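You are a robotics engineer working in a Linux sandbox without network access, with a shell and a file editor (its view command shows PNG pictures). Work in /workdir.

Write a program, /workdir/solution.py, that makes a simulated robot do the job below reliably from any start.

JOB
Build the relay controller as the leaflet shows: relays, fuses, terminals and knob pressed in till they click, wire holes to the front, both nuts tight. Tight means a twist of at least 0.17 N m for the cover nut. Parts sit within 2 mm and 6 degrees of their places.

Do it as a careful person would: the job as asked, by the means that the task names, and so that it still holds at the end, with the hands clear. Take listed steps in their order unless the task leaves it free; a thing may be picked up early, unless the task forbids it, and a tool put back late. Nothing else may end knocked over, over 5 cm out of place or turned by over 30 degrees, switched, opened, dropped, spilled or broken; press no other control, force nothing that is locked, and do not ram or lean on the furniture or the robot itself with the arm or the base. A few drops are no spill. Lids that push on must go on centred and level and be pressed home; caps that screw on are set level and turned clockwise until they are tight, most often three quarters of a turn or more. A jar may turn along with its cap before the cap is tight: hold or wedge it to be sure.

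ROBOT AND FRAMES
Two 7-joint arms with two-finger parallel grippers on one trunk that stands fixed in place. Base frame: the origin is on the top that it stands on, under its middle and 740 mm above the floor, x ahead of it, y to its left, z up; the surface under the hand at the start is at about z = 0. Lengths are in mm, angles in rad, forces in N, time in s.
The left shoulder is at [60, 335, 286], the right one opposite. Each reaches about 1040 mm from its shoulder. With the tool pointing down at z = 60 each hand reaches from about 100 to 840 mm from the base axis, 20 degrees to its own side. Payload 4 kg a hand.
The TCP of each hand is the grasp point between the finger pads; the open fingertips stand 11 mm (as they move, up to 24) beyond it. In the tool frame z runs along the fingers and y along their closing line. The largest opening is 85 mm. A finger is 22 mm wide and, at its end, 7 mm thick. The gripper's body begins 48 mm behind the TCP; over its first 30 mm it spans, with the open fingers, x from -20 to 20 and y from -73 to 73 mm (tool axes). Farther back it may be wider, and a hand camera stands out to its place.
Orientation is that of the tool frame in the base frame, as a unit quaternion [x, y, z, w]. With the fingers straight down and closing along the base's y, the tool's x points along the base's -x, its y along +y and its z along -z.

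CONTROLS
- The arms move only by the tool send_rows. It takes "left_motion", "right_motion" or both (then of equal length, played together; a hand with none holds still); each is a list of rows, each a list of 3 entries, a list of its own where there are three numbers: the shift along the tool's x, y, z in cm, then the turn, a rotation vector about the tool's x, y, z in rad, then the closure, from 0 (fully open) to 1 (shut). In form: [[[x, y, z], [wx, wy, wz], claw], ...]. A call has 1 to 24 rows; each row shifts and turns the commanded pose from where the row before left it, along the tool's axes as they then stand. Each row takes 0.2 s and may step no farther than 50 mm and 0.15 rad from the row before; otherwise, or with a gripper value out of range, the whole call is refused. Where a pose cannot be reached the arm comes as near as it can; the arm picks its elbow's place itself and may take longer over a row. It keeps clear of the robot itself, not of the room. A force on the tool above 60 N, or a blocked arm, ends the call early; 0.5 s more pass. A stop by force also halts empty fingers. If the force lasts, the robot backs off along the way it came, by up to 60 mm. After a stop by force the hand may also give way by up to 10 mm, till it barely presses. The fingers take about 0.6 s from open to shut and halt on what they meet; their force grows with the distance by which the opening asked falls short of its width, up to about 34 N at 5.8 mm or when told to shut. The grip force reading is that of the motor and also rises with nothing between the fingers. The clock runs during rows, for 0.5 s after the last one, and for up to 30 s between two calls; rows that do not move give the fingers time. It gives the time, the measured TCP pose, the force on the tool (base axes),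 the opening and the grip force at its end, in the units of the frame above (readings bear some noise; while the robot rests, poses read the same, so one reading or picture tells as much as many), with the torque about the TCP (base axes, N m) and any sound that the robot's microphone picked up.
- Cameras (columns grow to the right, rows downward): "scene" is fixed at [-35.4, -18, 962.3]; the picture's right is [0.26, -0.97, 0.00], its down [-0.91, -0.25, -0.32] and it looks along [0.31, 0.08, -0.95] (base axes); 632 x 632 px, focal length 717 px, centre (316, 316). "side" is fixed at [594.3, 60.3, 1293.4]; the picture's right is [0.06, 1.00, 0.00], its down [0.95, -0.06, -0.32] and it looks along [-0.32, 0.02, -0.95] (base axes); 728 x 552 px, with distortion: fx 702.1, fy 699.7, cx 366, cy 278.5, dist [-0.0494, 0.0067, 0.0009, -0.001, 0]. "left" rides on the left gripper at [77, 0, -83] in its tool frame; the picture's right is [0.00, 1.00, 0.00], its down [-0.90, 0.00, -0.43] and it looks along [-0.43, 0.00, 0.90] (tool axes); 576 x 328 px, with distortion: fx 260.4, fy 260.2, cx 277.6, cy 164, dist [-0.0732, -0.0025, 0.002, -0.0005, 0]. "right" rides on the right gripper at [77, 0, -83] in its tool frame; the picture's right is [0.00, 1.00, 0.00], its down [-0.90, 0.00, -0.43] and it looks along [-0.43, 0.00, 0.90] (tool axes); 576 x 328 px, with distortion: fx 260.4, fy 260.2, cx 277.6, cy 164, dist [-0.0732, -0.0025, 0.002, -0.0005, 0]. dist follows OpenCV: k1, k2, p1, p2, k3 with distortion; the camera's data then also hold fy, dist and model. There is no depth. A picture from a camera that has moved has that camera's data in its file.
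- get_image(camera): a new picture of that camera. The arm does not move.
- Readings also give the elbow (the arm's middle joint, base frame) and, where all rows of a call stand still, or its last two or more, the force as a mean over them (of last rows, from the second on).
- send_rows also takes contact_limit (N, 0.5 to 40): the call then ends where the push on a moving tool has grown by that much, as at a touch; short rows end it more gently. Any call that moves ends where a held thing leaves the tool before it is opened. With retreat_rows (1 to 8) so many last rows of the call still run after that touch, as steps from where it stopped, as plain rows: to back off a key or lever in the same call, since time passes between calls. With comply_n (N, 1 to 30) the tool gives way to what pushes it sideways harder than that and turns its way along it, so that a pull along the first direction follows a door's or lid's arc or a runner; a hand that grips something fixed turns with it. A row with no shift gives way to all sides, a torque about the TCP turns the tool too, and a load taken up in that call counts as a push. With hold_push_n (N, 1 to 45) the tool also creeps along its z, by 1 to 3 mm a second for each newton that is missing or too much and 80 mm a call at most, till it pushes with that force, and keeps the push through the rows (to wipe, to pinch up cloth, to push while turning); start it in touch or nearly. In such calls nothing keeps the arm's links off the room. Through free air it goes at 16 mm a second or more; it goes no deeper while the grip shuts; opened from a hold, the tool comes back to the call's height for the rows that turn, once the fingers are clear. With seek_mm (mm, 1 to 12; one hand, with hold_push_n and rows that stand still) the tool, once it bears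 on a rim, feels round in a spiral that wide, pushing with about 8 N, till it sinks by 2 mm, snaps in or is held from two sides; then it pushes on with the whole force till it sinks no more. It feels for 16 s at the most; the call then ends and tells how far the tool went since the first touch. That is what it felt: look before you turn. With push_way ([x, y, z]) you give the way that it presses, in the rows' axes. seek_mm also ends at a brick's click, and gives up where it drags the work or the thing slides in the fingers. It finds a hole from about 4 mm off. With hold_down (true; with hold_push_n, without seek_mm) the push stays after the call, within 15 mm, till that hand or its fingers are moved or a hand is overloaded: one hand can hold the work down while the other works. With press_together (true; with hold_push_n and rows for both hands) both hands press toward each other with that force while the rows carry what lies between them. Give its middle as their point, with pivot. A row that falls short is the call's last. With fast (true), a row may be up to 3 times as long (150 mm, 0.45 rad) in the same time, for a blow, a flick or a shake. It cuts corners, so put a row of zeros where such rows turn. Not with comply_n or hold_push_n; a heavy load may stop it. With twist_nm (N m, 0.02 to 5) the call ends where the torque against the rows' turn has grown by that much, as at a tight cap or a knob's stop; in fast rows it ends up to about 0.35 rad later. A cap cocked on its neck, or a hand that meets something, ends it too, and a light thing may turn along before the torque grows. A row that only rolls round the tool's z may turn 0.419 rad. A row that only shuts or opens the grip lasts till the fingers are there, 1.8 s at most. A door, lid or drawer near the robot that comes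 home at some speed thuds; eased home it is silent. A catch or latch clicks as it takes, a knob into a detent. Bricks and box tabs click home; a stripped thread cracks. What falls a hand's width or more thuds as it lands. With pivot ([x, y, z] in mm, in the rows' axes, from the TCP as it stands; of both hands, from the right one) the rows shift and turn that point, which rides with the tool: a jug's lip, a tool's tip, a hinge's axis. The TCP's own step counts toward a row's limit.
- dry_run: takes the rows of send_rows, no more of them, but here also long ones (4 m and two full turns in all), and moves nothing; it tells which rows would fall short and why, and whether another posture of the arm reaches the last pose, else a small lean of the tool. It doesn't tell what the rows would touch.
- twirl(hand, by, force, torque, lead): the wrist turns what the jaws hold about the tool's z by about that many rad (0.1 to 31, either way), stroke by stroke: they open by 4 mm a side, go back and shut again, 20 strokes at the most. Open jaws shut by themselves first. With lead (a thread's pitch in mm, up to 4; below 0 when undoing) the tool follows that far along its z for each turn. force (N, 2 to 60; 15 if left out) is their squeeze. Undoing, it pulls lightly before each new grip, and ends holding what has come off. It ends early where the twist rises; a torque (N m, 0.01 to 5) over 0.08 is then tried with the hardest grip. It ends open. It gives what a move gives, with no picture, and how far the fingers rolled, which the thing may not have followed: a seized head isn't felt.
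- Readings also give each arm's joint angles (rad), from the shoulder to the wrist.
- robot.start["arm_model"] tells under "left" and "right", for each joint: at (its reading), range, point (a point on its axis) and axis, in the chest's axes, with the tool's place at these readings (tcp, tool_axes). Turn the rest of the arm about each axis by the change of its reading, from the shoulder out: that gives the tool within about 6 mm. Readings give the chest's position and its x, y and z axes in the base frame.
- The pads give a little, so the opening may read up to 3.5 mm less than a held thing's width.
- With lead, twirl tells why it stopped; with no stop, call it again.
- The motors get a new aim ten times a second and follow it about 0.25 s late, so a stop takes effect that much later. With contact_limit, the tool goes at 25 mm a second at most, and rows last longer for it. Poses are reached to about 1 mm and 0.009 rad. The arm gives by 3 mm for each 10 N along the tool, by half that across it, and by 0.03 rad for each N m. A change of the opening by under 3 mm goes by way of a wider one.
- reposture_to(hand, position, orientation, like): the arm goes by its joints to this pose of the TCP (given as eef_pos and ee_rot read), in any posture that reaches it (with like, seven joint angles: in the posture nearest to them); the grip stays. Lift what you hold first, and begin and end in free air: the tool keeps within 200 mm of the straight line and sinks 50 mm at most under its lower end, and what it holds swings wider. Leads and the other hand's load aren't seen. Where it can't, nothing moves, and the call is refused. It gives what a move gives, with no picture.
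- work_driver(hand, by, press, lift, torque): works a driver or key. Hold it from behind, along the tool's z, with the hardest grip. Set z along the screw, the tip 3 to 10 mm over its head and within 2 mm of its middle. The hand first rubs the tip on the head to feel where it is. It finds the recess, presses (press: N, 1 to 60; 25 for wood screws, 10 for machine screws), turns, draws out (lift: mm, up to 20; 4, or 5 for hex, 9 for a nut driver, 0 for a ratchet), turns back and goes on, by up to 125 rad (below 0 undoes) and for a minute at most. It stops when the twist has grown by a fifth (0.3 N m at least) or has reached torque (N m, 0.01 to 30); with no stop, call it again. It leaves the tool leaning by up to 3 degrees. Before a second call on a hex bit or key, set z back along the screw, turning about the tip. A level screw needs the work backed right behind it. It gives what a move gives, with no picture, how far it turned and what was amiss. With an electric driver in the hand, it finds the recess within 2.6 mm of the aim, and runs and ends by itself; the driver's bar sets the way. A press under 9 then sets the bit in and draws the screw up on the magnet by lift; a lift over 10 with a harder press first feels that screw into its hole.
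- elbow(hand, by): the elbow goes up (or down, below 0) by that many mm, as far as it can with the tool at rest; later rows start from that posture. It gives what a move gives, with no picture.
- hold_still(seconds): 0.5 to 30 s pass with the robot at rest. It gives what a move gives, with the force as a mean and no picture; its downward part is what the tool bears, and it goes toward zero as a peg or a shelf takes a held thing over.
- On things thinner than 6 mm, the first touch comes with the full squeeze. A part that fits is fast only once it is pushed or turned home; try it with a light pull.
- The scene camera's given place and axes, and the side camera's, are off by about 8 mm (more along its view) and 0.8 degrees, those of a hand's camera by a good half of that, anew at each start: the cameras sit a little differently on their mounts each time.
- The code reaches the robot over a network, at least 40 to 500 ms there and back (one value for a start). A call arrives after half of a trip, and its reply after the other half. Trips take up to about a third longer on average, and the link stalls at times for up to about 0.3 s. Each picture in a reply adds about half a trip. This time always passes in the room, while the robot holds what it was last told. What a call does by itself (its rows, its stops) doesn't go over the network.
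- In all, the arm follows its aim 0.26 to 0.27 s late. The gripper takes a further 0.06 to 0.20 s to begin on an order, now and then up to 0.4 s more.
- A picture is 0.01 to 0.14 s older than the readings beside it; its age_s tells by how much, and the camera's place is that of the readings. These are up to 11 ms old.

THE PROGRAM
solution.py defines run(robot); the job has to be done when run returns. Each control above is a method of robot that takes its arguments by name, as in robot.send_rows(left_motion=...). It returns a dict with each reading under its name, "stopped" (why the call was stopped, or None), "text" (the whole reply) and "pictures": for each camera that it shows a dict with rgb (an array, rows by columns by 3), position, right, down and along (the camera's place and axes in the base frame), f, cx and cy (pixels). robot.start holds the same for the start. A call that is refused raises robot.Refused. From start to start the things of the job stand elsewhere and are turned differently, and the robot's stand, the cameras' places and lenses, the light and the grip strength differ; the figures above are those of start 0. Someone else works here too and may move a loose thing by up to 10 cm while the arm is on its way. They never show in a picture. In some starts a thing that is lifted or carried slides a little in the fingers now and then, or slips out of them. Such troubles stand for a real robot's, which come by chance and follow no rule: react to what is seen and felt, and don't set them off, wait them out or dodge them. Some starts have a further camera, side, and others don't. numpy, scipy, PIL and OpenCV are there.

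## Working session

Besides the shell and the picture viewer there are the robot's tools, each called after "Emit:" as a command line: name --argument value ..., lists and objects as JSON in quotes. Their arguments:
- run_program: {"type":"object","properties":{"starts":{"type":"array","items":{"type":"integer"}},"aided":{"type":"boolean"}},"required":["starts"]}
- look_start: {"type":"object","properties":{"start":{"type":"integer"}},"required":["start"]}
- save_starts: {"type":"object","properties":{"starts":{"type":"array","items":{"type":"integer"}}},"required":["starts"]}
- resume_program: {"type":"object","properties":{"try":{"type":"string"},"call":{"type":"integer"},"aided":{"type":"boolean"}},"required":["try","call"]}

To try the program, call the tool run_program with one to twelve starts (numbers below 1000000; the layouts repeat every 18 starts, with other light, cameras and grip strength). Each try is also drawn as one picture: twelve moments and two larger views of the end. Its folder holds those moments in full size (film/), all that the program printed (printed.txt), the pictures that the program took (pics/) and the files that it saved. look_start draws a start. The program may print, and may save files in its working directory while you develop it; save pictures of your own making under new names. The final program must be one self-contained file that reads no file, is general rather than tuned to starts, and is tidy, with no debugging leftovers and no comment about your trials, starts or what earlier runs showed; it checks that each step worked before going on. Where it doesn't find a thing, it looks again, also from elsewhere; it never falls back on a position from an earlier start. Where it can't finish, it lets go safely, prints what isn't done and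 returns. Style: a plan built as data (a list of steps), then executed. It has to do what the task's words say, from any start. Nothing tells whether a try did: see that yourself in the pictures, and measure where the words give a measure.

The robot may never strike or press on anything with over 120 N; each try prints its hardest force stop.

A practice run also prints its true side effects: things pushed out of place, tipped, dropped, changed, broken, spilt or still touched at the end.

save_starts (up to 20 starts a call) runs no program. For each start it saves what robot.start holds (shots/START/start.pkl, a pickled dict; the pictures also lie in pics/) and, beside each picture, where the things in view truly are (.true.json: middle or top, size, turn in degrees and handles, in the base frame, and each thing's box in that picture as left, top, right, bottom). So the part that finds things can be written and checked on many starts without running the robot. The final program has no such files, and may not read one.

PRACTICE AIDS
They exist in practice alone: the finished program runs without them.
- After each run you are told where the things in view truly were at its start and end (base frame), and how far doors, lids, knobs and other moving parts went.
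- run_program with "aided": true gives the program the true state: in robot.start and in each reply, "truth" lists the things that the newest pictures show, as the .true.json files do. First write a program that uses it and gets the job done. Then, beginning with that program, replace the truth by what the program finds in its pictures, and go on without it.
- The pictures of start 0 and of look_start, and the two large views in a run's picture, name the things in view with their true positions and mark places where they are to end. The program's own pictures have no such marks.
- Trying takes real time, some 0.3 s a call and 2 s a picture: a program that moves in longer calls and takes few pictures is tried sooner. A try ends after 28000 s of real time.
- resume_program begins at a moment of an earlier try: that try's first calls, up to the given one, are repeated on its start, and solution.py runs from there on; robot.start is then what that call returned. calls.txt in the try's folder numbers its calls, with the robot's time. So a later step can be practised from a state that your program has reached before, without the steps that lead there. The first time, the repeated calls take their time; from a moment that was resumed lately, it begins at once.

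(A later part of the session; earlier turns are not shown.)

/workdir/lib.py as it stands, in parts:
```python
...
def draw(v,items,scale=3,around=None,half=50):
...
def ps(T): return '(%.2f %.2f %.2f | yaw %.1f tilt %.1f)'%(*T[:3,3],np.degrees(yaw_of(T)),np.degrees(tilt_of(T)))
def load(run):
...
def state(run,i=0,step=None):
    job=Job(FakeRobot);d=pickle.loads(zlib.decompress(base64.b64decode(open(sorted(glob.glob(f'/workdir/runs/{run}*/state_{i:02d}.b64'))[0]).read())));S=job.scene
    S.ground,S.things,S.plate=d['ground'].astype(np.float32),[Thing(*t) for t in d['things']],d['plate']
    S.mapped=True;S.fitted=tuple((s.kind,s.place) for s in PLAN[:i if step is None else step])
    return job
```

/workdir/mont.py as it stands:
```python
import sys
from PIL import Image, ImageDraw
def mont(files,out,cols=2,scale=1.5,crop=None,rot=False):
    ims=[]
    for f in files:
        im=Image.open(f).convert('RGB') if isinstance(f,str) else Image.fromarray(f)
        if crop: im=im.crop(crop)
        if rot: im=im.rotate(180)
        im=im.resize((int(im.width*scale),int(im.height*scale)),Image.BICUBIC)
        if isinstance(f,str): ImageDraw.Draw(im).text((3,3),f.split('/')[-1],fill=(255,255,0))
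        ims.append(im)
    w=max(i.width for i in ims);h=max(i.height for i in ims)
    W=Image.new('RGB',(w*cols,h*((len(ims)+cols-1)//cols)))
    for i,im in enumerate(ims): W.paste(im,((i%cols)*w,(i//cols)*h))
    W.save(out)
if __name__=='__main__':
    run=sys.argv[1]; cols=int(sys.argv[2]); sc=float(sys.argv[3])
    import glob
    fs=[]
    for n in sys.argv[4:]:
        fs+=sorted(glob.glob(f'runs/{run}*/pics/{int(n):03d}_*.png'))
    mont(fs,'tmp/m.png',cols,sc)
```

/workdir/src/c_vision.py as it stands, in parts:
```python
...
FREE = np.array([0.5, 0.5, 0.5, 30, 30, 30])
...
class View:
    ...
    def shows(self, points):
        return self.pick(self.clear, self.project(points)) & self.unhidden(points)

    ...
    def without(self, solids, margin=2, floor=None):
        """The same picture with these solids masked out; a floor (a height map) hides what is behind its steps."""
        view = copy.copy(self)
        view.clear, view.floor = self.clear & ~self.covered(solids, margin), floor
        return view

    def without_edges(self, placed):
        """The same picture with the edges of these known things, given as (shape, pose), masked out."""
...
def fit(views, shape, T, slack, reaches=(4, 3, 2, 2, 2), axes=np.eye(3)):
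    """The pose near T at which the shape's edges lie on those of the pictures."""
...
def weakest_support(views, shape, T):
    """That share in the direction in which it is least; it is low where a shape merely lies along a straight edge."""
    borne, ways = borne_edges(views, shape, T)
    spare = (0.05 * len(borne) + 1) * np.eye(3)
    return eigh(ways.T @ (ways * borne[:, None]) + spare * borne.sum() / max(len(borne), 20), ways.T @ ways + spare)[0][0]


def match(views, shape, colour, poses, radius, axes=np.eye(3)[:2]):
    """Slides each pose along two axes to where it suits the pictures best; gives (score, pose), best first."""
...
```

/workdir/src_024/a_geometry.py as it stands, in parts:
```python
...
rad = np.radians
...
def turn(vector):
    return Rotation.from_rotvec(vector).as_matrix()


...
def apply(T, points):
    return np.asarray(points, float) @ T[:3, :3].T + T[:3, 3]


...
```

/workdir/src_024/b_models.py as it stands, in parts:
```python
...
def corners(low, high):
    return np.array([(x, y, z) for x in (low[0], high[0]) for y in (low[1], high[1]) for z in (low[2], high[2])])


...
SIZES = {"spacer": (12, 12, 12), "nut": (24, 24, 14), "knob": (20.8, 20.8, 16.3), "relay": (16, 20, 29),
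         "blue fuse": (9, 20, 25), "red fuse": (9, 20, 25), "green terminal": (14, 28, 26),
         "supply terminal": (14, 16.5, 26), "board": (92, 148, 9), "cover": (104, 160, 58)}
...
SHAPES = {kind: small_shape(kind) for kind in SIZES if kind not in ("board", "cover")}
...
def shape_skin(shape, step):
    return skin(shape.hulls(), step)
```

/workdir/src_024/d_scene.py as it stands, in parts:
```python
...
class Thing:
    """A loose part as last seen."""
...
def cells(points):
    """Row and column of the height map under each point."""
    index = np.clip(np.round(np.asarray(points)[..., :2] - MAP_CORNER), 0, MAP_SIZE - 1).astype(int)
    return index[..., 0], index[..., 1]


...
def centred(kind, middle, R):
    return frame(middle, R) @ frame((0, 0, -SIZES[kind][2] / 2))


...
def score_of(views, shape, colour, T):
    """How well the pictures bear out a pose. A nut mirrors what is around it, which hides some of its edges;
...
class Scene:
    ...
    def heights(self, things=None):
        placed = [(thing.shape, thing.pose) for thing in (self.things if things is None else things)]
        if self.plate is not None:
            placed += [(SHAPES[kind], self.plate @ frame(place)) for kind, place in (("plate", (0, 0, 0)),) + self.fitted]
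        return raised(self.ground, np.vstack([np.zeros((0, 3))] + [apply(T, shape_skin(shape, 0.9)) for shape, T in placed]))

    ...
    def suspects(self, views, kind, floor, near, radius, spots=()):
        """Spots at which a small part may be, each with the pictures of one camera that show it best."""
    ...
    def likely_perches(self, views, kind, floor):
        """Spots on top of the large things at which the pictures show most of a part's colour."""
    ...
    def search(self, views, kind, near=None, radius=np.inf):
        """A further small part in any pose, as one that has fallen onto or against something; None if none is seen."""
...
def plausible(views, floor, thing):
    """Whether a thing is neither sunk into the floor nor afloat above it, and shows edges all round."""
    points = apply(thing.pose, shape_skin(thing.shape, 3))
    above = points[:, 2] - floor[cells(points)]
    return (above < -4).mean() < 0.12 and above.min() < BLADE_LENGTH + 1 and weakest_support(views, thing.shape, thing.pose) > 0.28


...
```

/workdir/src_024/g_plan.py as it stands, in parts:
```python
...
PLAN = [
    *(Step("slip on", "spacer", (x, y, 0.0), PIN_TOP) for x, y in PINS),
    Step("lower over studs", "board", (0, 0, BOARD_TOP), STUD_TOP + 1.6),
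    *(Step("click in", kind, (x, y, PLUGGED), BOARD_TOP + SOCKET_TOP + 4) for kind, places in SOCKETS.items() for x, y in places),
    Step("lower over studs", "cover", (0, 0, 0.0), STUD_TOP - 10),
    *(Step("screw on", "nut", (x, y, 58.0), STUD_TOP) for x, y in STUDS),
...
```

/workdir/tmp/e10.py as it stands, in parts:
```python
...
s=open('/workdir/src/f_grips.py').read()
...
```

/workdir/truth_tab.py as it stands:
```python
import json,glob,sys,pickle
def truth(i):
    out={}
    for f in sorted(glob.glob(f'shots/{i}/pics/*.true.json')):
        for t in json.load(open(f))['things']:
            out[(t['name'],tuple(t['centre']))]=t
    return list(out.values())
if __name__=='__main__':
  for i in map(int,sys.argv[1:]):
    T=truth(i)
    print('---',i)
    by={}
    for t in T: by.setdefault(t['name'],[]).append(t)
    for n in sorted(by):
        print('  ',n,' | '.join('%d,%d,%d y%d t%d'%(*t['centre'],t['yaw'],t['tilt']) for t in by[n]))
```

```bash
cd /workdir; cat src/d_scene.py | sed -n 150,441p
```

```text
def patches(view, mask, z, least, most, length=np.inf):
    """The patches of a mask, laid on the plane at height z, whose area (mm2) and length are in range."""
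    found = []
    for pixels in blobs(mask & view.clear, 5):
        points = view.at_height(pixels, z)
        a, b = view.at_height(pixels.mean(0) + np.eye(2), z) - view.at_height(pixels.mean(0), z)
        if least < len(pixels) * norm(np.cross(a, b)) < most and np.ptp(points, axis=0).max() < length:
            found.append((pixels.mean(0), points))
    return found


def closed(mask, size):
    return cv2.morphologyEx(mask.astype(np.uint8), cv2.MORPH_CLOSE, np.ones((size, size), np.uint8)) > 0


def opened(mask, size):
    return ~closed(~mask, size)


def main_axis(points):
    return np.linalg.svd(points - points.mean(0), full_matrices=False)[2][0]


def see_plate(view, build):
    """The plate with what is built on it, found by its orange stripe."""
    found = []
    for z in (PLATE_TOP - 8, PLATE_TOP, PLATE_TOP + 8):
        for _, points in patches(view, view.colour("stripe") > 0.4, z, 50, 500, 75):
            axis = main_axis(points)
            if np.ptp(points @ axis) > 35 and np.ptp(points @ np.cross(axis, Z)) < 14:
                poses = [level(points.mean(0), yaw) @ frame((56, 0, 0))
                         for yaw in np.arctan2(axis[1], axis[0]) + rad(np.array([-92, -90, -88, 88, 90, 92]))]
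                poses = [T for T in poses if view.shows(apply(T, build.edges[:, :3] * (1, 1, 0))).mean() > 0.55]
                found.append(best_pose([view], "plate", poses, 9, STANDING, 1, build))
    return best_of(found)


def cover_marks(view, z):
    """Where the dark label in the cover's pale top may be, if at height z: its middle and its long axis."""
    value = cv2.GaussianBlur(view.rgb[..., 1].astype(np.float32), (0, 0), 1)
    dark = value < 0.72 * cv2.dilate(value, np.ones((25, 25)))
    for _, points in patches(view, closed(dark, 3) & (view.colour("blue") < 0.5), z, 900, 2600, 85):
        axis = main_axis(points)
        if np.ptp(points @ axis) > 50 and np.ptp(points @ np.cross(axis, Z)) < 42:
            yield points.mean(0), axis


def board_marks(view, z):
    """The same for the board's pair of green sockets."""
    sockets = [points.mean(0) for _, points in patches(view, closed(view.colour("green") > 0.4, 5), z, 150, 1100, 50)]
    return [((a + b) / 2, a - b) for i, a in enumerate(sockets) for b in sockets[:i] if 36 < norm(a - b) < 64]


def see_large(view, kind, steepest=0, raised_by=0):
    """The board or the cover, found by its mark; it may be tilted by so many degrees and lie higher than usual."""
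    marks, z, mark = (cover_marks, 66, (0, 16, 58)) if kind == "cover" else (board_marks, 24, (-35, 0, 6))
    tilts = [turn(rad(size) * np.array([np.cos(a), np.sin(a), 0])) for size in range(0, steepest + 1, 7)
             for a in np.linspace(0, 2 * np.pi, max(1, size - 1), endpoint=False)]
    return best_of(best_pose([view], kind, [
        level(middle, np.arctan2(axis[1], axis[0]) + spin) @ frame(R=R) @ inv(frame(mark))
        for R in tilts for spin in rad(np.array([-95, -90, -85, 85, 90, 95]))], 13, FREE, 6 if steepest else 2)
        for middle, axis in marks(view, z + raised_by))


class Scene:
    """The table as far as it is known: the ground, the loose parts and the controller so far."""

    def __init__(self):
        self.ground, self.mapped = with_slabs(np.zeros(MAP_SIZE, np.float32), ROBOT), False
        self.things = []
        self.plate = None
        self.fitted = ()
        self.clicked = False  # the present part has been heard to click
        self.least_score = LEAST_SCORE  # that a small part must reach to count as seen

    def all_of(self, kind):
        return [thing for thing in self.things if thing.kind == kind]

    @property
    def build(self):
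        return assembly(self.fitted)

    def heights(self, things=None):
        placed = [(thing.shape, thing.pose) for thing in (self.things if things is None else things)]
        if self.plate is not None:
            placed += [(SHAPES[kind], self.plate @ frame(place)) for kind, place in (("plate", (0, 0, 0)),) + self.fitted]
        return raised(self.ground, np.vstack([np.zeros((0, 3))] + [apply(T, shape_skin(shape, 0.9)) for shape, T in placed]))

    def free_spots(self, thing, about_y):
        """Spots with room all round to set a thing down, the handiest first. A large one may lie across the mat's edge."""
        heights = self.heights([other for other in self.things if other is not thing])
        small = thing.kind in SMALL
        radius, grounds = (32, (heights == 0, heights == MAT_TOP)) if small else (98, (heights <= MAT_TOP,))
        room = sum(cv2.distanceTransform(ground.astype(np.uint8), cv2.DIST_L2, 3) for ground in grounds)
        tall = cv2.distanceTransform((heights < 35).astype(np.uint8), cv2.DIST_L2, 3)
        x, y = np.indices(MAP_SIZE) + MAP_CORNER[:, None, None]
        merit = np.minimum(room, radius + 18) + 0.4 * np.minimum(tall, 130) - 0.08 * np.hypot(2 * (x - 300), y - about_y)
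        merit[(room < radius) | (x < 150) | (x > 480) | (abs(y) > 470)] = -np.inf
        heights = heights if small else widened(heights, 45)
        for _ in range(3):
            at = np.unravel_index(merit.argmax(), merit.shape)
            if merit[at] > -np.inf:
                yield np.array([x[at], y[at], heights[at]], float)
            merit[np.hypot(x - x[at], y - y[at]) < 150] = -np.inf

    def large_things(self):
        return [thing for thing in self.things if thing.kind not in SMALL]

    def large_solids(self):
        return solids_of(self.build, self.plate) + [solid for thing in self.large_things() for solid in thing.solids()]

    def map_ground(self, views):
        """Enters the mat, the foam, the standing leaflet and the wall into the height map."""
        grid = np.stack(np.meshgrid(np.arange(70, 700, 1.0), np.arange(-560, 620, 1.0), indexing="ij"), -1)
        views = [view.without(self.large_solids(), 3) for view in views]

        def regions(colour, z, close, trim):
            votes, seen = np.zeros((2, *grid.shape[:2]))
            for view in views:
                pixels = np.array([view.project(np.c_[row, np.full(len(row), z)]) for row in grid], np.float32)
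                weight = view.pick(view.clear, pixels) / (1e4 + ((grid - view.eye[:2]) ** 2).sum(2)) ** 2
                votes += weight * cv2.remap(view.colour(colour), pixels, None, cv2.INTER_LINEAR)
                seen += weight
            mask = opened(closed(votes > 0.5 * seen, close), trim)
            return sorted((grid[p[:, 1], p[:, 0]].astype(np.float32) for p in blobs(mask, 120)), key=len)[::-1]

        def slab(points, top, size=None):
            middle, sides, angle = box = cv2.minAreaRect(points)
            if size is None or norm(np.sort(sides) - size) > 40:
                return np.c_[cv2.boxPoints(box), np.full(4, top)]
            shape = Shape(8).box(0, 0, *size, -1, 0, foot=False)
            poses = [fit(views, shape, level((*middle, top), rad(angle + spin)), LYING, (6, 5, 4, 3, 2)) for spin in (0, 90)]
            T = max(poses, key=lambda T: support(views, shape, T))
            log("slab", sides, ps(T), support(views, shape, T))  # DBG
            return solids_of(shape, T)[0].round()

        slabs = [slab(points, MAT_TOP, MAT_SIZE) for points in regions("grey", MAT_TOP, 3, 9)[:1]]
        slabs += [slab(points, *((PLATE_TOP,) if i else (PAD_TOP, PAD_SIZE)))
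                  for i, points in enumerate(regions("pink", PAD_TOP, 3, 3))]
        self.ground = with_slabs(np.zeros_like(self.ground), ROBOT + slabs)
        self.ground[cells(self.plate[:3, 3] + FREE_DEPTH * X)[0]:] = 2000
        for points in regions("pale", 0, 9, 19)[:1]:
            if len(points) > 5000:
                self.add_leaflet(cv2.convexHull(points)[:, 0])

    def add_leaflet(self, outline):
        """The leaflet rises from its foot, the long side of its outline that faces the robot.
        It is entered steeper than it stands, to keep the wrist away."""
        sides = np.roll(outline, -1, 0) - outline
        along = unit(sides[np.argmax(-sides[:, 1] - abs(sides[:, 0]))])
        back = np.array([-along[1], along[0]])
        foot = (outline @ back).min()
        ends = outline[outline @ back < foot + 15] @ along
        x, y = np.indices(MAP_SIZE, np.float32) + MAP_CORNER[:, None, None]
        behind, beside = x * back[0] + y * back[1] - foot, x * along[0] + y * along[1]
        within = (beside > ends.min() - 12) & (beside < ends.max() + 12)
        self.ground = np.maximum(self.ground, within * np.clip(2.4 * behind + 4, 0, 290)).astype(np.float32)

    def suspects(self, views, kind, floor, near, radius, spots=()):
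        """Spots at which a small part may be, each with the pictures of one camera that show it best."""
        solids = self.large_solids()[1:]
        spots = ([] if near is None else [np.r_[near[:2], floor[cells(near)]]]) + list(spots)
        spots += [landing(view, pixel, floor, kind) for view in views for pixel in clues(view.without(solids, 1), kind)]
        spots = [spot for spot in spots if spot is not None and (near is None or norm((spot - near)[:2]) < radius)]
        while spots:
            spot = np.mean([other for other in spots if norm(other - spots[0]) < 11], 0)
            spots = [other for other in spots[1:] if norm(other - spot) > 9]
            witnesses = [view for view in views if view.shows(spot + corners((-7, -7, 8), (7, 7, 16))).mean() > 0.6]
            witnesses.sort(key=lambda view: norm(view.eye - spot) ** 2 / (view.eye - spot)[2])
            if witnesses:
                yield spot, [view for view in witnesses if view.lens is witnesses[0].lens][:3]

    def sight(self, views, missing, near=None, radius=np.inf, sure=0.62):
        """Small parts of the missing kinds that rest on level ground and are not yet known, best first.
        Where standing parts score as sure, no lying ones are tried."""
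        floor = self.heights(self.large_things())
        views = [view.without([], 0, floor) for view in views]
        known, found, kept = [thing for thing in self.things if thing.kind in SMALL], [], []
        suspects = [(kind, *suspect) for kind in SMALL if kind in missing for suspect in self.suspects(views, kind, floor, near, radius)]
        for toppled in (False, True):
            for kind, spot, witnesses in suspects:
                certain = [thing for thing in found if thing.score > sure]
                enough = toppled and sum(thing.kind == kind for thing in certain) >= missing.count(kind)
                if not enough and not any(norm((thing.middle - spot)[:2]) < 11 for thing in known + certain):
                    levels = np.unique(np.round(floor[cells(spot + 7 * np.array([0 * X, X, -X, Y, -Y]))]))
                    poses = [T for z in levels[levels < spot[2] + 9][-2:] for T in resting_poses(kind, np.r_[spot[:2], z], toppled)]
                    thing = best_pose(witnesses, kind, poses, 8, keep=8 if toppled else 3, least=self.least_score)
                    found += [thing] if thing and plausible(witnesses, floor, thing) else []
        for thing in sorted(found, key=lambda thing: -thing.score):
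            if not any(overlap(thing, other) for other in known + kept):
                kept.append(thing)
        return kept

    def likely_perches(self, views, kind, floor):
        """Spots on top of the large things at which the pictures show most of a part's colour."""
        x, y = np.indices(MAP_SIZE)[:, ::12, ::12] + MAP_CORNER[:, None, None]
        spots = np.dstack([x, y, cv2.medianBlur(floor, 5)[::12, ::12]])[with_slabs(0 * floor, self.large_solids())[::12, ::12] > 0]
        if kind == "nut":
            return spots
        shown = np.array([view.shows(spots + 8 * Z) for view in views])
        colours = np.array([view.pick(view.colour(COLOUR_OF[kind]), view.project(spots + 8 * Z)) for view in views])
        return spots[np.argsort(-(shown * colours).sum(0) / (shown.sum(0) + 1))[:16]]

    def search(self, views, kind, near=None, radius=np.inf):
        """A further small part in any pose, as one that has fallen onto or against something; None if none is seen."""
        floor, shape, colour = self.heights(), SHAPES[kind], COLOUR_OF[kind]
        views = [view.without([], 0, floor) for view in views]
        known = [(self.build, self.plate)] + [(thing.shape, thing.pose) for thing in self.things]
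        unexplained = {view: view.without_edges(known) for view in views}
        guesses, deepened, found = [], [], []
        for spot, witnesses in self.suspects(views, kind, floor, near, radius, self.likely_perches(views, kind, floor)):
            witnesses = [unexplained[view] for view in witnesses]
            poses = [centred(kind, spot + (3 + min(SIZES[kind]) / 2) * Z, R) for R in attitudes(kind)]
            poses = [shifted(T, np.clip(-clearance(floor, T, shape_skin(shape, 3)), -3, 9) * Z) for T in poses]
            guesses += [(score, T, view, witnesses) for view in witnesses[:2] for score, T in match([view], shape, colour, poses, 8)[:4]]
        for _, T, view, witnesses in sorted(guesses, key=lambda guess: -guess[0])[:400]:
            ray = unit(T[:3, 3] - view.eye)
            deepened.append((*match(witnesses, shape, colour, [T], 14, np.array([ray, unit(np.cross(ray, X))]))[0], witnesses))
        for _, T, witnesses in sorted(deepened, key=lambda guess: -guess[0])[:60]:
            T = fit(witnesses, shape, T, FREE, (4, 3, 3, 2, 2))
            thing = Thing(kind, T, score_of(witnesses, shape, colour, T) - 0.08, askew=True)
            found += [thing] if plausible(witnesses, floor, thing) else []
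        log("search", kind, len(guesses), *["%.2f %s" % (t.score, ps(t.pose)) for t in sorted(found, key=lambda t: -t.score)[:1]])  # DBG
        return best_of(found, self.least_score)

    def rank_ways_round(self, views, thing):
        """The ways round in which a plug-in part may be, as (score, pose), best first.
        Its blades sink into nothing but the foam or a socket, and only they can hold it up above the floor."""
        floor = self.heights([other for other in self.things if other is not thing])
        views, ranked = [view.without([], 0, floor) for view in views], []
        ground = floor[cells(thing.middle)]
        afloat = thing.middle[2] - SIZES[thing.kind][2] / 2 - ground > BLADE_LENGTH / 2
        for T in ways_round(thing):
            expected = 0.3 if ground >= PAD_TOP or afloat else -1.0
            ranked.append((marks_score(views, thing.kind, T) + expected * (T[2, 2] > 0.95), T))
        log("ways round", thing.kind, *["%.2f z%s x%s" % (s, T[:3, 2].round(1), T[:3, 0].round(1)) for s, T in sorted(ranked, key=lambda entry: -entry[0])[:2]])  # DBG
        return sorted(ranked, key=lambda entry: -entry[0])

    def sight_in_place(self, views, kind, place):
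        """A small part that stands in its place or on its way into it; None if the pictures show none."""
        views = [view.without_edges([(self.build, self.plate)]) for view in views]
        poses = [self.plate @ frame(place + up * Z) for up in np.arange(0, 15, 2.5)]
        thing = best_pose(views, kind, poses, 1.5, STANDING * (1, 1, 0.1 * (kind not in ROUND), 0.03, 0.03, 0.1), 3)
        log("in place", kind, len(views), thing and ("%.2f" % thing.score, (inv(self.plate) @ thing.pose)[:3, 3] - place))  # DBG
        return thing if thing and norm((inv(self.plate) @ thing.pose)[:2, 3] - place[:2]) < 3 else None

    def sight_large(self, views, kind, guesses=()):
        """The board or the cover as these pictures show it; None if they do not."""
        thing = best_pose(views, kind, list(guesses), 12, FREE, 1)
        for steepest, raised_by in ((14 * (kind == "board"), 0), (14, 14), (28, 30)):
            if not thing or thing.score < (0.53 if kind == "board" else 0.62):
                first = best_of(see_large(view, kind, steepest, raised_by) for view in views)
                seeing = first and [view for view in views if view.shows(first.solids()[0]).mean() > 0.4]
                thing = best_of([thing, best_pose(seeing, kind, [first.pose], 4, FREE) or first if seeing else first])
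        return best_of([thing], 0.46)


def clues(view, kind):
    """Pixels at which a small part of this kind may be."""
    dx, dy, dz = SIZES[kind]
    if kind == "nut":
        value = view.rgb.max(2)
        stands_out = abs(value.astype(int) - cv2.medianBlur(value, 61)) > 20
        masks = [stands_out & (view.colour("pale") > 0.3), view.colour("pale") > 0.5]
    else:
        masks = [view.colour(colour) > 0.5 for colour in (("red", "black") if kind == "knob" else (COLOUR_OF[kind],))]
    if COLOUR_OF[kind] == "black":
        masks.append(opened(closed(view.colour("dark edge") > 0.5, 5), 7))
    return [pixel for mask in masks
            for pixel, _ in patches(view, closed(mask, 3), 20, 0.3 * dx * dy, 2.8 * dy * dz, 1.7 * norm(SIZES[kind]))]


def landing(view, pixel, floor, kind):
    """The spot of floor under a part that is seen at this pixel."""
    heights = np.arange(75.0, -1, -1)
    line = view.at_height(np.tile(pixel, (len(heights), 1)), heights[:, None] + 0.55 * SIZES[kind][2])
    under = floor[cells(line)]
    i = np.argmax(under >= heights)
    if i > 0 and under[i] < 17 and 70 < line[i, 0] < 700 and abs(line[i, 1]) < 600:
        return np.r_[line[i, :2], under[i]]
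    return None


def plausible(views, floor, thing):
    """Whether a thing is neither sunk into the floor nor afloat above it, and shows edges all round."""
    points = apply(thing.pose, shape_skin(thing.shape, 3))
    above = points[:, 2] - floor[cells(points)]
    return (above < -4).mean() < 0.12 and above.min() < BLADE_LENGTH + 1 and weakest_support(views, thing.shape, thing.pose) > 0.28


def overlap(a, b):
    return norm((a.middle - b.middle)[:2]) < (min(SIZES[a.kind]) + min(SIZES[b.kind])) / 2
```

```bash
cd /workdir; cat lib.py | head -60; cat tmp/v.py; cat tmp/j.py | head -40; python3 tmp/v.py 3 70 3 024_start127:l262,l263,l264,l265,l266,l267:357,100,45
```

```text
import os,glob,pickle,sys
os.environ['OMP_NUM_THREADS']='1';os.environ['OPENBLAS_NUM_THREADS']='1'
for f in sorted(glob.glob('/workdir/src/[a-t]_*.py')): exec(compile(open(f).read(),f,'exec'))
from mont import mont
from truth_tab import truth
cv2.setNumThreads(1)
np.set_printoptions(precision=2,suppress=True,linewidth=200)
def draw(v,items,scale=3,around=None,half=50):
    im=cv2.resize(v.rgb.astype(np.uint8),None,fx=scale,fy=scale,interpolation=cv2.INTER_CUBIC)
    for sh,T in items:
        if isinstance(sh,str): sh=SHAPES[sh]
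        for p in v.edges_of(sh,T)[1]: cv2.circle(im,tuple(np.round(((p+.5)*scale-.5)*16).astype(int).tolist()),12,(255,255,0),-1,cv2.LINE_AA,4)
    if around is not None:
        u,w=(v.project(np.array(around,float))*scale).astype(int);h=half*scale
        im=np.pad(im,((h,h),(h,h),(0,0)));u=np.clip(u,0,576*scale);w=np.clip(w,0,328*scale);im=im[w:w+2*h,u:u+2*h]
    return np.ascontiguousarray(im)
def oldviews(run):
    L=pickle.load(open(f'/workdir/runs/{run}/log.pkl','rb'));lens={'left':Lens(),'right':Lens()};V=[]
    for e in L:
        if e[0]=='truth': continue
        tag,sd,r,last=e
        v=View(r['pictures'][sd],lens[sd],last[sd+'_grip_width']);v.side=sd;v.tag=tag;v.last=last;V.append(v)
    return V,lens
def ps(T): return '(%.2f %.2f %.2f | yaw %.1f tilt %.1f)'%(*T[:3,3],np.degrees(yaw_of(T)),np.degrees(tilt_of(T)))
def load(run):
    d=pickle.load(open(sorted(glob.glob(f'/workdir/runs/{run}*/pics.pkl'))[0],'rb'));lens={}
    for sd,L in d['lenses'].items(): lens[sd]=Lens();vars(lens[sd]).update(L)
    class Lazy(dict):
        def __missing__(s,i):
            p=d['pics'][i];C=p['tool']@MOUNT
            v=View(dict(rgb=cv2.imdecode(p['rgb'],1),position=C[:3,3],right=C[:3,0],down=C[:3,1],along=C[:3,2],f=p['focal'][0],fy=p['focal'][1],cx=p['centre'][0],cy=p['centre'][1],dist=p['warp']),lens[p['side']],p['opening'])
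            v.side=p['side'];v.p=p;v.n=i;s[i]=v;return v
    V=Lazy();V.n=len(d['pics']);V.ground=d['ground'].astype(np.float32)
    return V
import zlib,base64,time
def pt(T): return '(%.1f %.1f %.1f | yaw %.1f tilt %.1f)' % (*T[:3, 3], np.degrees(yaw_of(T[:3, :3] @ downward(0).T)), 180 - np.degrees(tilt_of(T)))
class FakeRobot: start=pickle.load(open('/workdir/shots/0/start.pkl','rb'))
def log(*a,**k): print(*a,**k)
def state(run,i=0,step=None):
    job=Job(FakeRobot);d=pickle.loads(zlib.decompress(base64.b64decode(open(sorted(glob.glob(f'/workdir/runs/{run}*/state_{i:02d}.b64'))[0]).read())));S=job.scene
    S.ground,S.things,S.plate=d['ground'].astype(np.float32),[Thing(*t) for t in d['things']],d['plate']
    S.mapped=True;S.fitted=tuple((s.kind,s.place) for s in PLAN[:i if step is None else step])
    return job
from lib import *
# v.py out cols half scale  run:pics:x,y,z ...
cols,half,scale=int(sys.argv[1]),int(sys.argv[2]),int(sys.argv[3]);ims=[]
for a in sys.argv[4:]:
    run,pics,p=a.split(':');V=load(run);p=list(map(float,p.split(',')))
    for i in pics.split(','):
        for j in (range(int(i.split('-')[0]),int(i.split('-')[1])+1) if '-' in i else [int(i)]):
            im=draw(V[j],[],scale,p,half);cv2.putText(im,str(j),(3,14),0,.5,(255,255,0),1);ims.append(im)
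mont(ims,'tmp/m.png',cols,1)
from lib import *
from multiprocessing import Pool
def wall(S): S.ground[cells(S.plate[:3, 3] + FREE_DEPTH * X)[0]:] = 2000
def a(_):
    job=state('023_start119',8);S=job.scene;wall(S)
    th=S.all_of('blue fuse')[0];th.pose=centred('blue fuse',np.array([338.3,-29.6,12.5]),turn(rad(-3)*Z)@turn(rad(-90)*Y))
    t=time.time();d=choose_nudge(job.hands,S,th);print(d and (d[0].side,pt(d[1]),d[2]),time.time()-t)
    H=S.heights([o for o in S.things if o is not th]);r,c=cells(th.middle);im=np.dstack([np.clip(H*3,0,255).astype(np.uint8)]*3)
    P=apply(th.pose,shape_skin(th.shape,3));im[cells(P)]=(255,0,0)
    if d: im[cells(P+d[2])]=(0,255,0);F=apply(d[1],gripper_skin(0)[0]);im[cells(F[F[:,2]<d[1][2,3]-20])]=(0,128,255)
    mont([np.ascontiguousarray(im[r-140:r+140,c-140:c+140][::-1,::-1])],'/workdir/tmp/m.png',1,3)
def b(_):
    job=state('023_start121',11);S=job.scene;wall(S)
    th=S.all_of('green terminal')[0]
    for mid,R in (((457,-188,13),turn(rad(14)*Z)@turn(np.pi*X)),((244,28,21),turn(rad(-29)*Z)@turn(rad(90)*Y))):
        th.pose=centred(th.kind,np.array(mid,float),R)
        for k in range(7):
            t=time.time();c,direct=job.plan_carry(th,job.target_site(PLAN[11],without=th))
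            if not c: print('none');break
            T=c.leaving.pose@c.grip.pose;T0=c.taking.pose@c.grip.pose
            print(direct,c.hand.side,'%.1f'%c.cost,pt(T0),'->',pt(T),'wrist x %.0f %.0f'%tuple((P[:3,3]-310*P[:3,2])[0] for P in (T0,T)),'%.0fs'%(time.time()-t),flush=True)
            if direct: break
            th.pose=c.leaving.pose
def f(n): return globals()[n](0)
Pool(2).map(f,'ab')Traceback (most recent call last):
  File "/workdir/tmp/v.py", line 7, in <module>
    for j in (range(int(i.split('-')[0]),int(i.split('-')[1])+1) if '-' in i else [int(i)]):
                                                                                   ~~~^^^
ValueError: invalid literal for int() with base 10: 'l262'
```

```bash
cd /workdir; python3 tmp/v.py 3 60 3 024_start127:262-267:357,100,45; grep -n "COLOUR_OF\s*=" -A6 src/*.py; grep -n "def colour" -A32 src/c_vision.py; grep -n "def score_of" -A25 src/*.py;  grep -n "def match" -A40 src/c_vision.py
```

```text
src/c_vision.py:229:COLOUR_OF = {"spacer": "cream", "nut": None, "knob": "black", "relay": "orange", "blue fuse": "blue",
src/c_vision.py-230-             "red fuse": "red", "green terminal": "green", "supply terminal": "black", "board": None,
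src/c_vision.py-231-             "cover": "pale", "plate": None}
src/c_vision.py-232-
src/c_vision.py-233-
src/c_vision.py-234-def blobs(mask, least):
src/c_vision.py-235-    """The pixel lists of a mask's connected patches."""
115:    def colour(self, name):
116-        """How much each pixel looks like that colour, from 0 to 1."""
117-        if name not in self.cache:
118-            balanced = cv2.GaussianBlur(self.rgb / np.float32(255), (0, 0), 0.6) * self.lens.balance
119-            self.cache[name] = (255 * COLOURS[name](*cv2.split(cv2.cvtColor(balanced, cv2.COLOR_RGB2HSV)))).astype(np.uint8)
120-        return self.cache[name] / np.float32(255)
121-
122-    def evidence(self, colour, low, high):
123-        """For 16 outward directions, how well each pixel of a cut-out suits an inner edge, then an outline."""
124-        cut = np.ix_(*(np.clip(np.arange(low[i], high[i]), 0, self.size[i] - 1) for i in (1, 0)))
125-        dv, du = np.gradient(cv2.GaussianBlur(self.rgb[cut].astype(np.float32), (0, 0), 0.9), axis=(0, 1))
126-        uu, uv, vv = (du * du).sum(2), (du * dv).sum(2), (dv * dv).sum(2)
127-        peak = cv2.dilate(np.sqrt(uu + vv), np.ones((5, 5))) + 4
128-        slopes = [np.sqrt(np.maximum(c * c * uu + 2 * c * s * uv + s * s * vv, 0)) for c, s in COMPASS[:8]]
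129-        edges = np.stack([np.maximum(slopes[i] - 0.6 * slopes[i - 4], 0) / peak for i in range(8)] * 2)
130-        if colour is None:
131-            return np.concatenate([edges, edges])
132-        dv, du = np.gradient(cv2.GaussianBlur(self.colour(colour)[cut], (0, 0), 1.2))
133-        steps = np.stack([np.clip(-4 * (c * du + s * dv), -0.5, 1) for c, s in COMPASS])
134-        if colour == "black":  # on the dark mat any edge may be part of the outline
135-            steps = np.maximum(steps, 0.8 * edges * self.colour("all dark")[cut] - 0.01)
136-        return np.concatenate([edges, 0.6 * (edges + steps)])
137-
138-    def likeness(self, points, marked):
139-        """How well the marked ones of these points stand out from the rest in the picture, from -1 to 1."""
140-        colours = cv2.remap(self.rgb, self.project(points)[None].astype(np.float32), None, cv2.INTER_LINEAR)[0]
141-        odd = norm(colours - np.median(colours[~marked], 0), axis=1)
142-        spread = np.cov(odd, marked)
143-        return spread[0, 1] / np.sqrt((spread[0, 0] + 9) * spread[1, 1])
144-
145-    def edges_of(self, shape, T):
146-        """Visible edge points: in the room, in the picture, their normals there, and outline flags."""
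147-        points, directions, outward = shape.seen_from(apply(inv(T), self.eye))
src/d_scene.py:104:def score_of(views, shape, colour, T):
src/d_scene.py-105-    """How well the pictures bear out a pose. A nut mirrors what is around it, which hides some of its edges;
src/d_scene.py-106-    so does the dark mat with a black part, while a hole in the foam may feign one."""
src/d_scene.py-107-    score = 0.6 * match(views, shape, colour, [T], 0.1)[0][0] + 0.4 * support(views, shape, T)
src/d_scene.py-108-    if colour == "black":
src/d_scene.py-109-        middle = shape.edges[:, :3].mean(0)
src/d_scene.py-110-        outline, core = (apply(T, middle + size * (shape.edges[:, :3] - middle)) for size in (1, 0.6))
src/d_scene.py-111-        score *= 1 + 0.3 * share_of(views, "all dark", outline) - share_of(views, "pink", core)
src/d_scene.py-112-    return score * (1.3 - 0.15 * abs(T[2, 2]) if shape is SHAPES["nut"] else 1)
src/d_scene.py-113-
src/d_scene.py-114-
src/d_scene.py-115-def best_pose(views, kind, poses, radius, slack=LYING, keep=4, shape=None, least=LEAST_SCORE):
src/d_scene.py-116-    """The best of some guesses once slid and fitted to the pictures, as a Thing; None if none is good."""
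src/d_scene.py-117-    shape, colour, things = shape or SHAPES[kind], COLOUR_OF[kind], []
src/d_scene.py-118-    for _, T in match(views, shape, colour, poses, radius)[:keep] if poses else ():
src/d_scene.py-119-        T = match(views, shape, colour, [T], 4)[0][1]
src/d_scene.py-120-        T = fit(views, shape, T, slack, (3, 2, 2) if kind in SMALL else (5, 4, 3, 3, 2, 2))
src/d_scene.py-121-        things.append(Thing(kind, T, score_of(views, shape, colour, T) - 0.04 * round(1 - T[2, 2])))
src/d_scene.py-122-    return best_of(things, least)
src/d_scene.py-123-
src/d_scene.py-124-
src/d_scene.py-125-def best_of(things, least=LEAST_SCORE):
src/d_scene.py-126-    return max((thing for thing in things if thing and thing.score > least), key=lambda t: t.score, default=None)
src/d_scene.py-127-
src/d_scene.py-128-
src/d_scene.py-129-def ways_round(thing):
285:def match(views, shape, colour, poses, radius, axes=np.eye(3)[:2]):
286-    """Slides each pose along two axes to where it suits the pictures best; gives (score, pose), best first."""
287-    middle = np.mean([apply(T, shape.edges[:, :3].mean(0)) for T in poses], 0)
288-    step = min((norm(middle - view.eye) / view.focal[0] for view in views), default=1.0)
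289-    reach = np.arange(-np.ceil(radius / step), np.ceil(radius / step) + 1) * step
290-    shifts = np.stack(np.meshgrid(reach, reach), -1).reshape(-1, 2) @ axes
291-    totals, counts = np.zeros((len(poses), len(shifts))), np.full(len(poses), 10.0)
292-    for view in views:
293-        edges = [view.edges_of(shape, T) for T in poses]
294-        everywhere = np.vstack([pixels for _, pixels, _, _ in edges])
295-        if not len(everywhere):
296-            continue
297-        moves = np.round(np.clip(view.project(middle + shifts) - view.project(middle), -99, 99)).astype(int)
298-        low = (everywhere.min(0) + moves.min(0)).astype(int) - 4
299-        maps = view.evidence(colour, low, (everywhere.max(0) + moves.max(0)).astype(int) + 5)
300-        strides = np.array([1, maps.shape[2]])
301-        for i, (_, pixels, normals, outline) in enumerate(edges):
302-            way = np.round(np.arctan2(normals[:, 1], normals[:, 0]) * 8 / np.pi).astype(int) % 16 + 16 * outline
303-            index = way * maps[0].size + (np.round(pixels).astype(int) - low) @ strides
304-            totals[i] += maps.ravel()[index[:, None] + moves @ strides].sum(0)
305-            counts[i] += len(pixels)
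306-    found = [(total.max() / count, shifted(T, shifts[total.argmax()])) for total, count, T in zip(totals, counts, poses)]
307-    return sorted(found, key=lambda entry: -entry[0])
308-
309-
310-def calibrate(lens, views, shape, seen, height):
311-    """Fits a camera's mount and the pose of a level thing at a known height to what several views suggest."""
312-    marks = np.vstack(shape.hulls())
313-    sightings = [apply(inv(view.pose) @ T, marks) for view, T in zip(views, seen)]
314-    T = shifted(seen[0], (height - seen[0][2, 3]) * Z)
315-    for reach in (0, 0, 0, 5, 4, 3, 3, 2, 2, 2):
316-        H, g = np.diag([1e3] * 3 + [0.01] * 3 + [1e12, 1e12, 1, 0.001, 0.001, 1e9]), np.zeros(12)
317-        for view, sighting in zip(views, sightings):
318-            if reach:
319-                points, misses, change, weights = view.misfit(shape, T, reach)
320-                weights = robust(misses, weights, reach)
321-            else:
322-                points, change = np.repeat(apply(T, marks), 3, 0), np.tile(np.eye(3), (len(marks), 1))
323-                misses = (apply(T, marks) - apply(view.pose, sighting)).ravel()
324-                weights = np.ones(len(misses))
325-            R = view.pose[:3, :3]
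```

View /workdir/tmp/m.png

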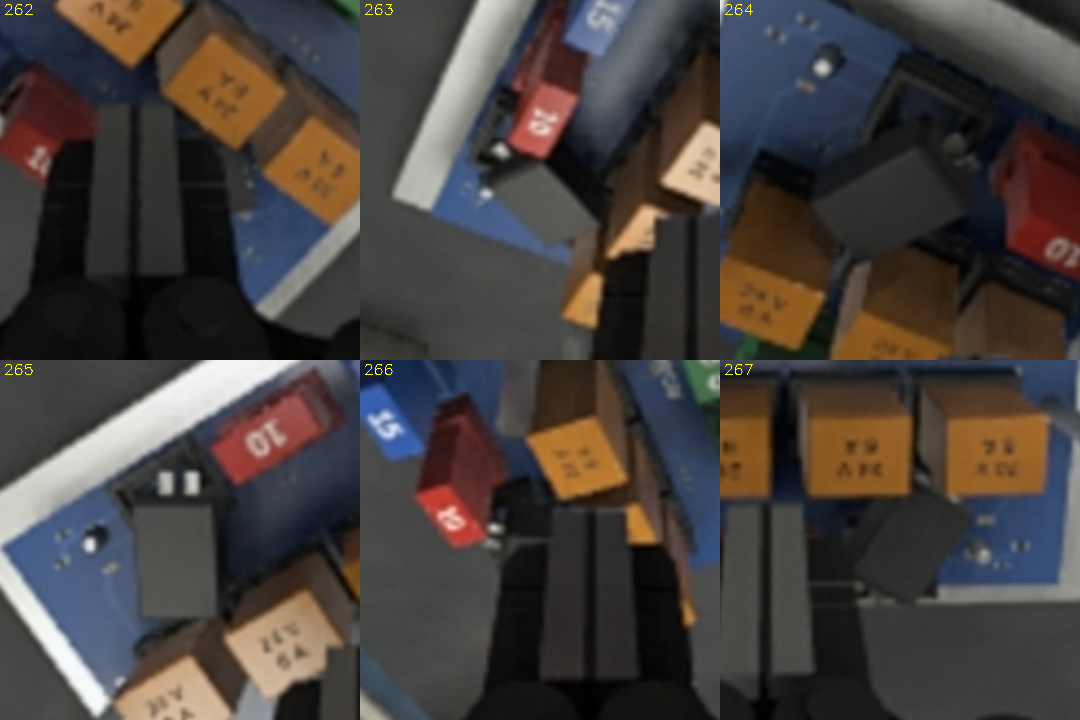

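```bash
cd /workdir; cat > tmp/k.py <<'E'
from lib import *
job=state('024_start127',12);S=job.scene;V=load('024_start127')
S.things=[t for t in S.things if t.kind!='supply terminal']
views=[V[i] for i in range(252,268)]
floor=S.heights();kind='supply terminal'
vs=[v.without([],0,floor) for v in views]
print(S.likely_perches(vs,kind,floor).round())
print([s.round() for s,w in S.suspects(vs,kind,floor,None,np.inf,S.likely_perches(vs,kind,floor))])
t=time.time();th=S.search(views,kind,apply(S.plate,PLAN[12].place),18);print(th and (th.middle,th.score),time.time()-t)
t=time.time();th=S.search(views,kind,np.array([357,100,45.]),5);print(th and (th.middle,th.score),time.time()-t)
E
PYTHONPATH=$PYTHONPATH:/workdir python3 tmp/k.py; grep -n "^COLOURS" -A18 src/c_vision.py; grep -n "def attitudes" -A14 src/d_scene.py;  grep -n "def weakest_support" -A16 src/*.py
```

```text
[[368. 280.  36.]
 [440. 292.  36.]
 [368. 292.  36.]
 [368. 100.  38.]
 [320. 112.  38.]
 [440. 280.  36.]
 [368. 304.  36.]
 [440. 340.  36.]
 [440. 316.  36.]
 [320. 100.  38.]
 [320.  88.  38.]
 [368.  88.  29.]
 [356.  88.  29.]
 [344. 100.  29.]
 [368. 340.  36.]
 [368. 352.  36.]]
[array([368., 280.,  36.]), array([440., 292.,  36.]), array([368., 292.,  36.]), array([368., 100.,  38.]), array([320., 112.,  38.]), array([440., 280.,  36.]), array([368., 304.,  36.]), array([440., 340.,  36.]), array([440., 316.,  36.]), array([368.,  88.,  29.]), array([356.,  88.,  29.]), array([368., 340.,  36.]), array([368., 352.,  36.]), array([247., -81.,   8.]), array([412., -81.,  14.]), array([294., -81.,  14.]), array([407., -43.,   8.]), array([455.,  88.,   8.]), array([257.,  95.,   8.]), array([383., 220.,   8.]), array([ 292., -143.,   14.]), array([ 408., -143.,   14.]), array([259.,  33.,   8.]), array([308.,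 231.,   8.]), array([264., 232.,   8.]), array([343., 268.,   8.]), array([407., 230.,   8.]), array([ 412., -202.,   14.]), array([ 287., -244.,    8.]), array([ 372., -207.,   14.]), array([399.,  15.,   8.]), array([257., -73.,   8.]), array([ 342., -245.,    8.]), array([ 404., -246.,    8.]), array([ 322., -242.,    8.]), array([ 401., -128.,   14.]), array([401., -73.,  14.]), array([255., 308.,   8.]), array([257.,  23.,   8.]), array([370., 220.,   8.]), array([460.,  37.,   8.]), array([413., -64.,  14.]), array([395., 132.,   8.]), array([ 293., -127.,   14.]), array([ 264., -139.,   14.]), array([ 239., -116.,    8.]), array([247.,  86.,   8.]), array([235., 122.,   8.]), array([290., -72.,  14.]), array([272., 223.,   8.])]
search supply terminal 24
None 5.0050787925720215
search supply terminal 8
None 1.7754452228546143
215:COLOURS = {
216-    "orange": lambda h, s, v: hue_near(h, 31, 11) * ramp(s, 0.3, 0.48) * ramp(v, 0.1, 0.18),
217-    "stripe": lambda h, s, v: hue_near(h, 20, 12) * ramp(s, 0.2, 0.4) * ramp(v, 0.25, 0.4),
218-    "red": lambda h, s, v: hue_near(h, 0, 11) * ramp(s, 0.3, 0.48) * ramp(v, 0.1, 0.18),
219-    "green": lambda h, s, v: hue_near(h, 130, 32) * ramp(s, 0.14, 0.3) * ramp(v, 0.08, 0.16),
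220-    "blue": lambda h, s, v: hue_near(h, 232, 17) * ramp(s, 0.2, 0.4) * ramp(v, 0.1, 0.18),
221-    "pink": lambda h, s, v: hue_near(h, 0, 22) * ramp(s, 0.06, 0.12) * ramp(s, 0.42, 0.34) * ramp(v, 0.4, 0.5),
222-    "pale": pale,
223-    "cream": cream,
224-    "grey": lambda h, s, v: ramp(v, 0.48, 0.4) * ramp(s, 0.22, 0.14),
225-    "black": lambda h, s, v: ramp(v, 0.28, 0.18) * ramp(s * v, 0.08, 0.05),
226-    "all dark": lambda h, s, v: cv2.erode(ramp(v, 0.5, 0.42) * ramp(s * v, 0.08, 0.05), np.ones((5, 5))),
227-    "dark edge": lambda h, s, v: COLOURS["all dark"](h, s, v) * ramp(abs(v - cv2.GaussianBlur(v, (0, 0), 2)), 0.006, 0.014),
228-}
229-COLOUR_OF = {"spacer": "cream", "nut": None, "knob": "black", "relay": "orange", "blue fuse": "blue",
230-             "red fuse": "red", "green terminal": "green", "supply terminal": "black", "board": None,
231-             "cover": "pale", "plate": None}
232-
233-
89:def attitudes(kind):
90-    """Orientations about 20 degrees apart that show a small part in all the ways it can look."""
91-    k = np.arange(100) + 0.5
92-    z, around = 1 - k / 50, k * np.pi * (3 - 5 ** 0.5)
93-    axes = np.c_[np.sqrt(1 - z * z) * np.cos(around), np.sqrt(1 - z * z) * np.sin(around), z]
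94-    spins = rad(np.arange(0, 1 if kind in ROUND else 180, 22.5))
95-    return [swing(Z, axis) @ turn(spin * Z) for axis in axes[:50 if kind == "spacer" else 100] for spin in spins]
96-
97-
98-def share_of(views, colour, points):
99-    """How much of that colour the pictures show at these points."""
100-    shares = np.concatenate([[]] + [view.pick(view.colour(colour), view.project(points))[view.shows(points)] for view in views])
101-    return shares.sum() / (len(shares) + 1)
102-
103-
src/c_vision.py:278:def weakest_support(views, shape, T):
src/c_vision.py-279-    """That share in the direction in which it is least; it is low where a shape merely lies along a straight edge."""
src/c_vision.py-280-    borne, ways = borne_edges(views, shape, T)
src/c_vision.py-281-    spare = (0.05 * len(borne) + 1) * np.eye(3)
src/c_vision.py-282-    return eigh(ways.T @ (ways * borne[:, None]) + spare * borne.sum() / max(len(borne), 20), ways.T @ ways + spare)[0][0]
src/c_vision.py-283-
src/c_vision.py-284-
src/c_vision.py-285-def match(views, shape, colour, poses, radius, axes=np.eye(3)[:2]):
src/c_vision.py-286-    """Slides each pose along two axes to where it suits the pictures best; gives (score, pose), best first."""
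src/c_vision.py-287-    middle = np.mean([apply(T, shape.edges[:, :3].mean(0)) for T in poses], 0)
src/c_vision.py-288-    step = min((norm(middle - view.eye) / view.focal[0] for view in views), default=1.0)
src/c_vision.py-289-    reach = np.arange(-np.ceil(radius / step), np.ceil(radius / step) + 1) * step
src/c_vision.py-290-    shifts = np.stack(np.meshgrid(reach, reach), -1).reshape(-1, 2) @ axes
src/c_vision.py-291-    totals, counts = np.zeros((len(poses), len(shifts))), np.full(len(poses), 10.0)
src/c_vision.py-292-    for view in views:
src/c_vision.py-293-        edges = [view.edges_of(shape, T) for T in poses]
src/c_vision.py-294-        everywhere = np.vstack([pixels for _, pixels, _, _ in edges])
```

```bash
cd /workdir; cat > tmp/k.py <<'E'
from lib import *
job=state('024_start127',12);S=job.scene;V=load('024_start127')
S.things=[t for t in S.things if t.kind!='supply terminal']
views=[V[i] for i in range(252,268)]
floor=S.heights();kind='supply terminal';shape=SHAPES[kind]
vs=[v.without([],0,floor) for v in views]
for v,o in zip(vs,views): v.n=o.n
known = [(S.build, S.plate)] + [(thing.shape, thing.pose) for thing in S.things]
print(SIZES[kind])
for s,w in S.suspects(vs,kind,floor,np.array([357,100,45.]),12,[np.array([368,100,38.])]): print(s,[v.n for v in w])
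print([(v.n,round(v.shows(np.array([357,100,38])+corners((-7, -7, 8), (7, 7, 16))).mean(),2)) for v in vs])
ims=[]
for ids in ([264,265,267],[263,264,265],[265],[264]):
  W=[v.without_edges(known) for v in vs if v.n in ids]
  poses=[centred(kind,np.array([357,100,45.]),turn(rad(a)*Z)@turn(rad(90)*ax)) for a in range(0,360,10) for ax in (X,Y)]
  sc,T=match(W,shape,'black',poses,4)[0]
  T=fit(W,shape,T,FREE,(4,3,3,2,2));th=Thing(kind,T,score_of(W,shape,'black',T)-0.08,askew=True)
  P=apply(T,shape_skin(shape,3));ab=P[:,2]-floor[cells(P)]
  print(ids,sc,ps(T),th.middle,th.score,plausible(W,floor,th),(ab<-4).mean(),ab.min(),weakest_support(W,shape,T))
  if len(ids)==3: ims+=[draw(V[i],[(kind,T)],3,th.middle,60) for i in ids]
mont(ims,'tmp/m.png',3,1)
E
PYTHONPATH=$PYTHONPATH:/workdir python3 tmp/k.py; grep -n "def without" -A22 src/c_vision.py | head -70
```

```text
(14, 16.5, 26)
[357.   100.    38.31] [264, 265, 267]
[368. 100.  38.] [264, 265, 263]
[(252, np.float64(0.0)), (253, np.float64(0.0)), (254, np.float64(1.0)), (255, np.float64(1.0)), (256, np.float64(1.0)), (257, np.float64(0.0)), (258, np.float64(0.0)), (259, np.float64(0.25)), (260, np.float64(1.0)), (261, np.float64(0.0)), (262, np.float64(0.0)), (263, np.float64(1.0)), (264, np.float64(1.0)), (265, np.float64(1.0)), (266, np.float64(0.0)), (267, np.float64(0.75))]
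[264, 265, 267] 0.33040915501800405 (366.84 93.87 45.33 | yaw 150.2 tilt 89.6) [355.68 100.55  45.41] 0.4227610350318451 True 0.0 -0.12748769535582483 0.3670197041814491
[263, 264, 265] 0.3372683891883263 (364.80 95.13 45.13 | yaw 150.2 tilt 89.9) [353.58 101.71  45.16] 0.40423070955608953 True 0.0 -0.265821568579824 0.3200701744505038
[265] 0.32475529160610467 (368.89 88.09 58.19 | yaw -123.3 tilt 100.2) [358.28  95.25  55.89] 0.34954968044810686 False 0.0 8.021379877543595 0.4141246767240616
[264] 0.3744537065613945 (365.17 94.50 44.46 | yaw 153.0 tilt 96.4) [353.7  100.44  43.  ] 0.4429978764621681 True 0.0 -3.6819509652419455 0.3243378320139131
93:    def without(self, solids, margin=2, floor=None):
94-        """The same picture with these solids masked out; a floor (a height map) hides what is behind its steps."""
95-        view = copy.copy(self)
96-        view.clear, view.floor = self.clear & ~self.covered(solids, margin), floor
97-        return view
98-
99:    def without_edges(self, placed):
100-        """The same picture with the edges of these known things, given as (shape, pose), masked out."""
101-        marks = np.zeros(self.clear.shape, np.uint8)
102-        for shape, T in placed:
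103-            for pixel, normal in zip(*self.edges_of(shape, T)[1:3]):
104-                cv2.line(marks, *((pixel + side * normal[::-1] * (1, -1)).round().astype(int).tolist() for side in (-4, 4)), 1, 2)
105-        view = copy.copy(self)
106-        view.clear = self.clear & (marks == 0)
107-        return view
108-
109-    def with_fingers(self):
110-        """The same picture with nothing masked out, to see what lies between the fingers."""
111-        view = copy.copy(self)
112-        view.clear = self.inside
113-        return view
114-
115-    def colour(self, name):
116-        """How much each pixel looks like that colour, from 0 to 1."""
117-        if name not in self.cache:
118-            balanced = cv2.GaussianBlur(self.rgb / np.float32(255), (0, 0), 0.6) * self.lens.balance
119-            self.cache[name] = (255 * COLOURS[name](*cv2.split(cv2.cvtColor(balanced, cv2.COLOR_RGB2HSV)))).astype(np.uint8)
120-        return self.cache[name] / np.float32(255)
121-
```

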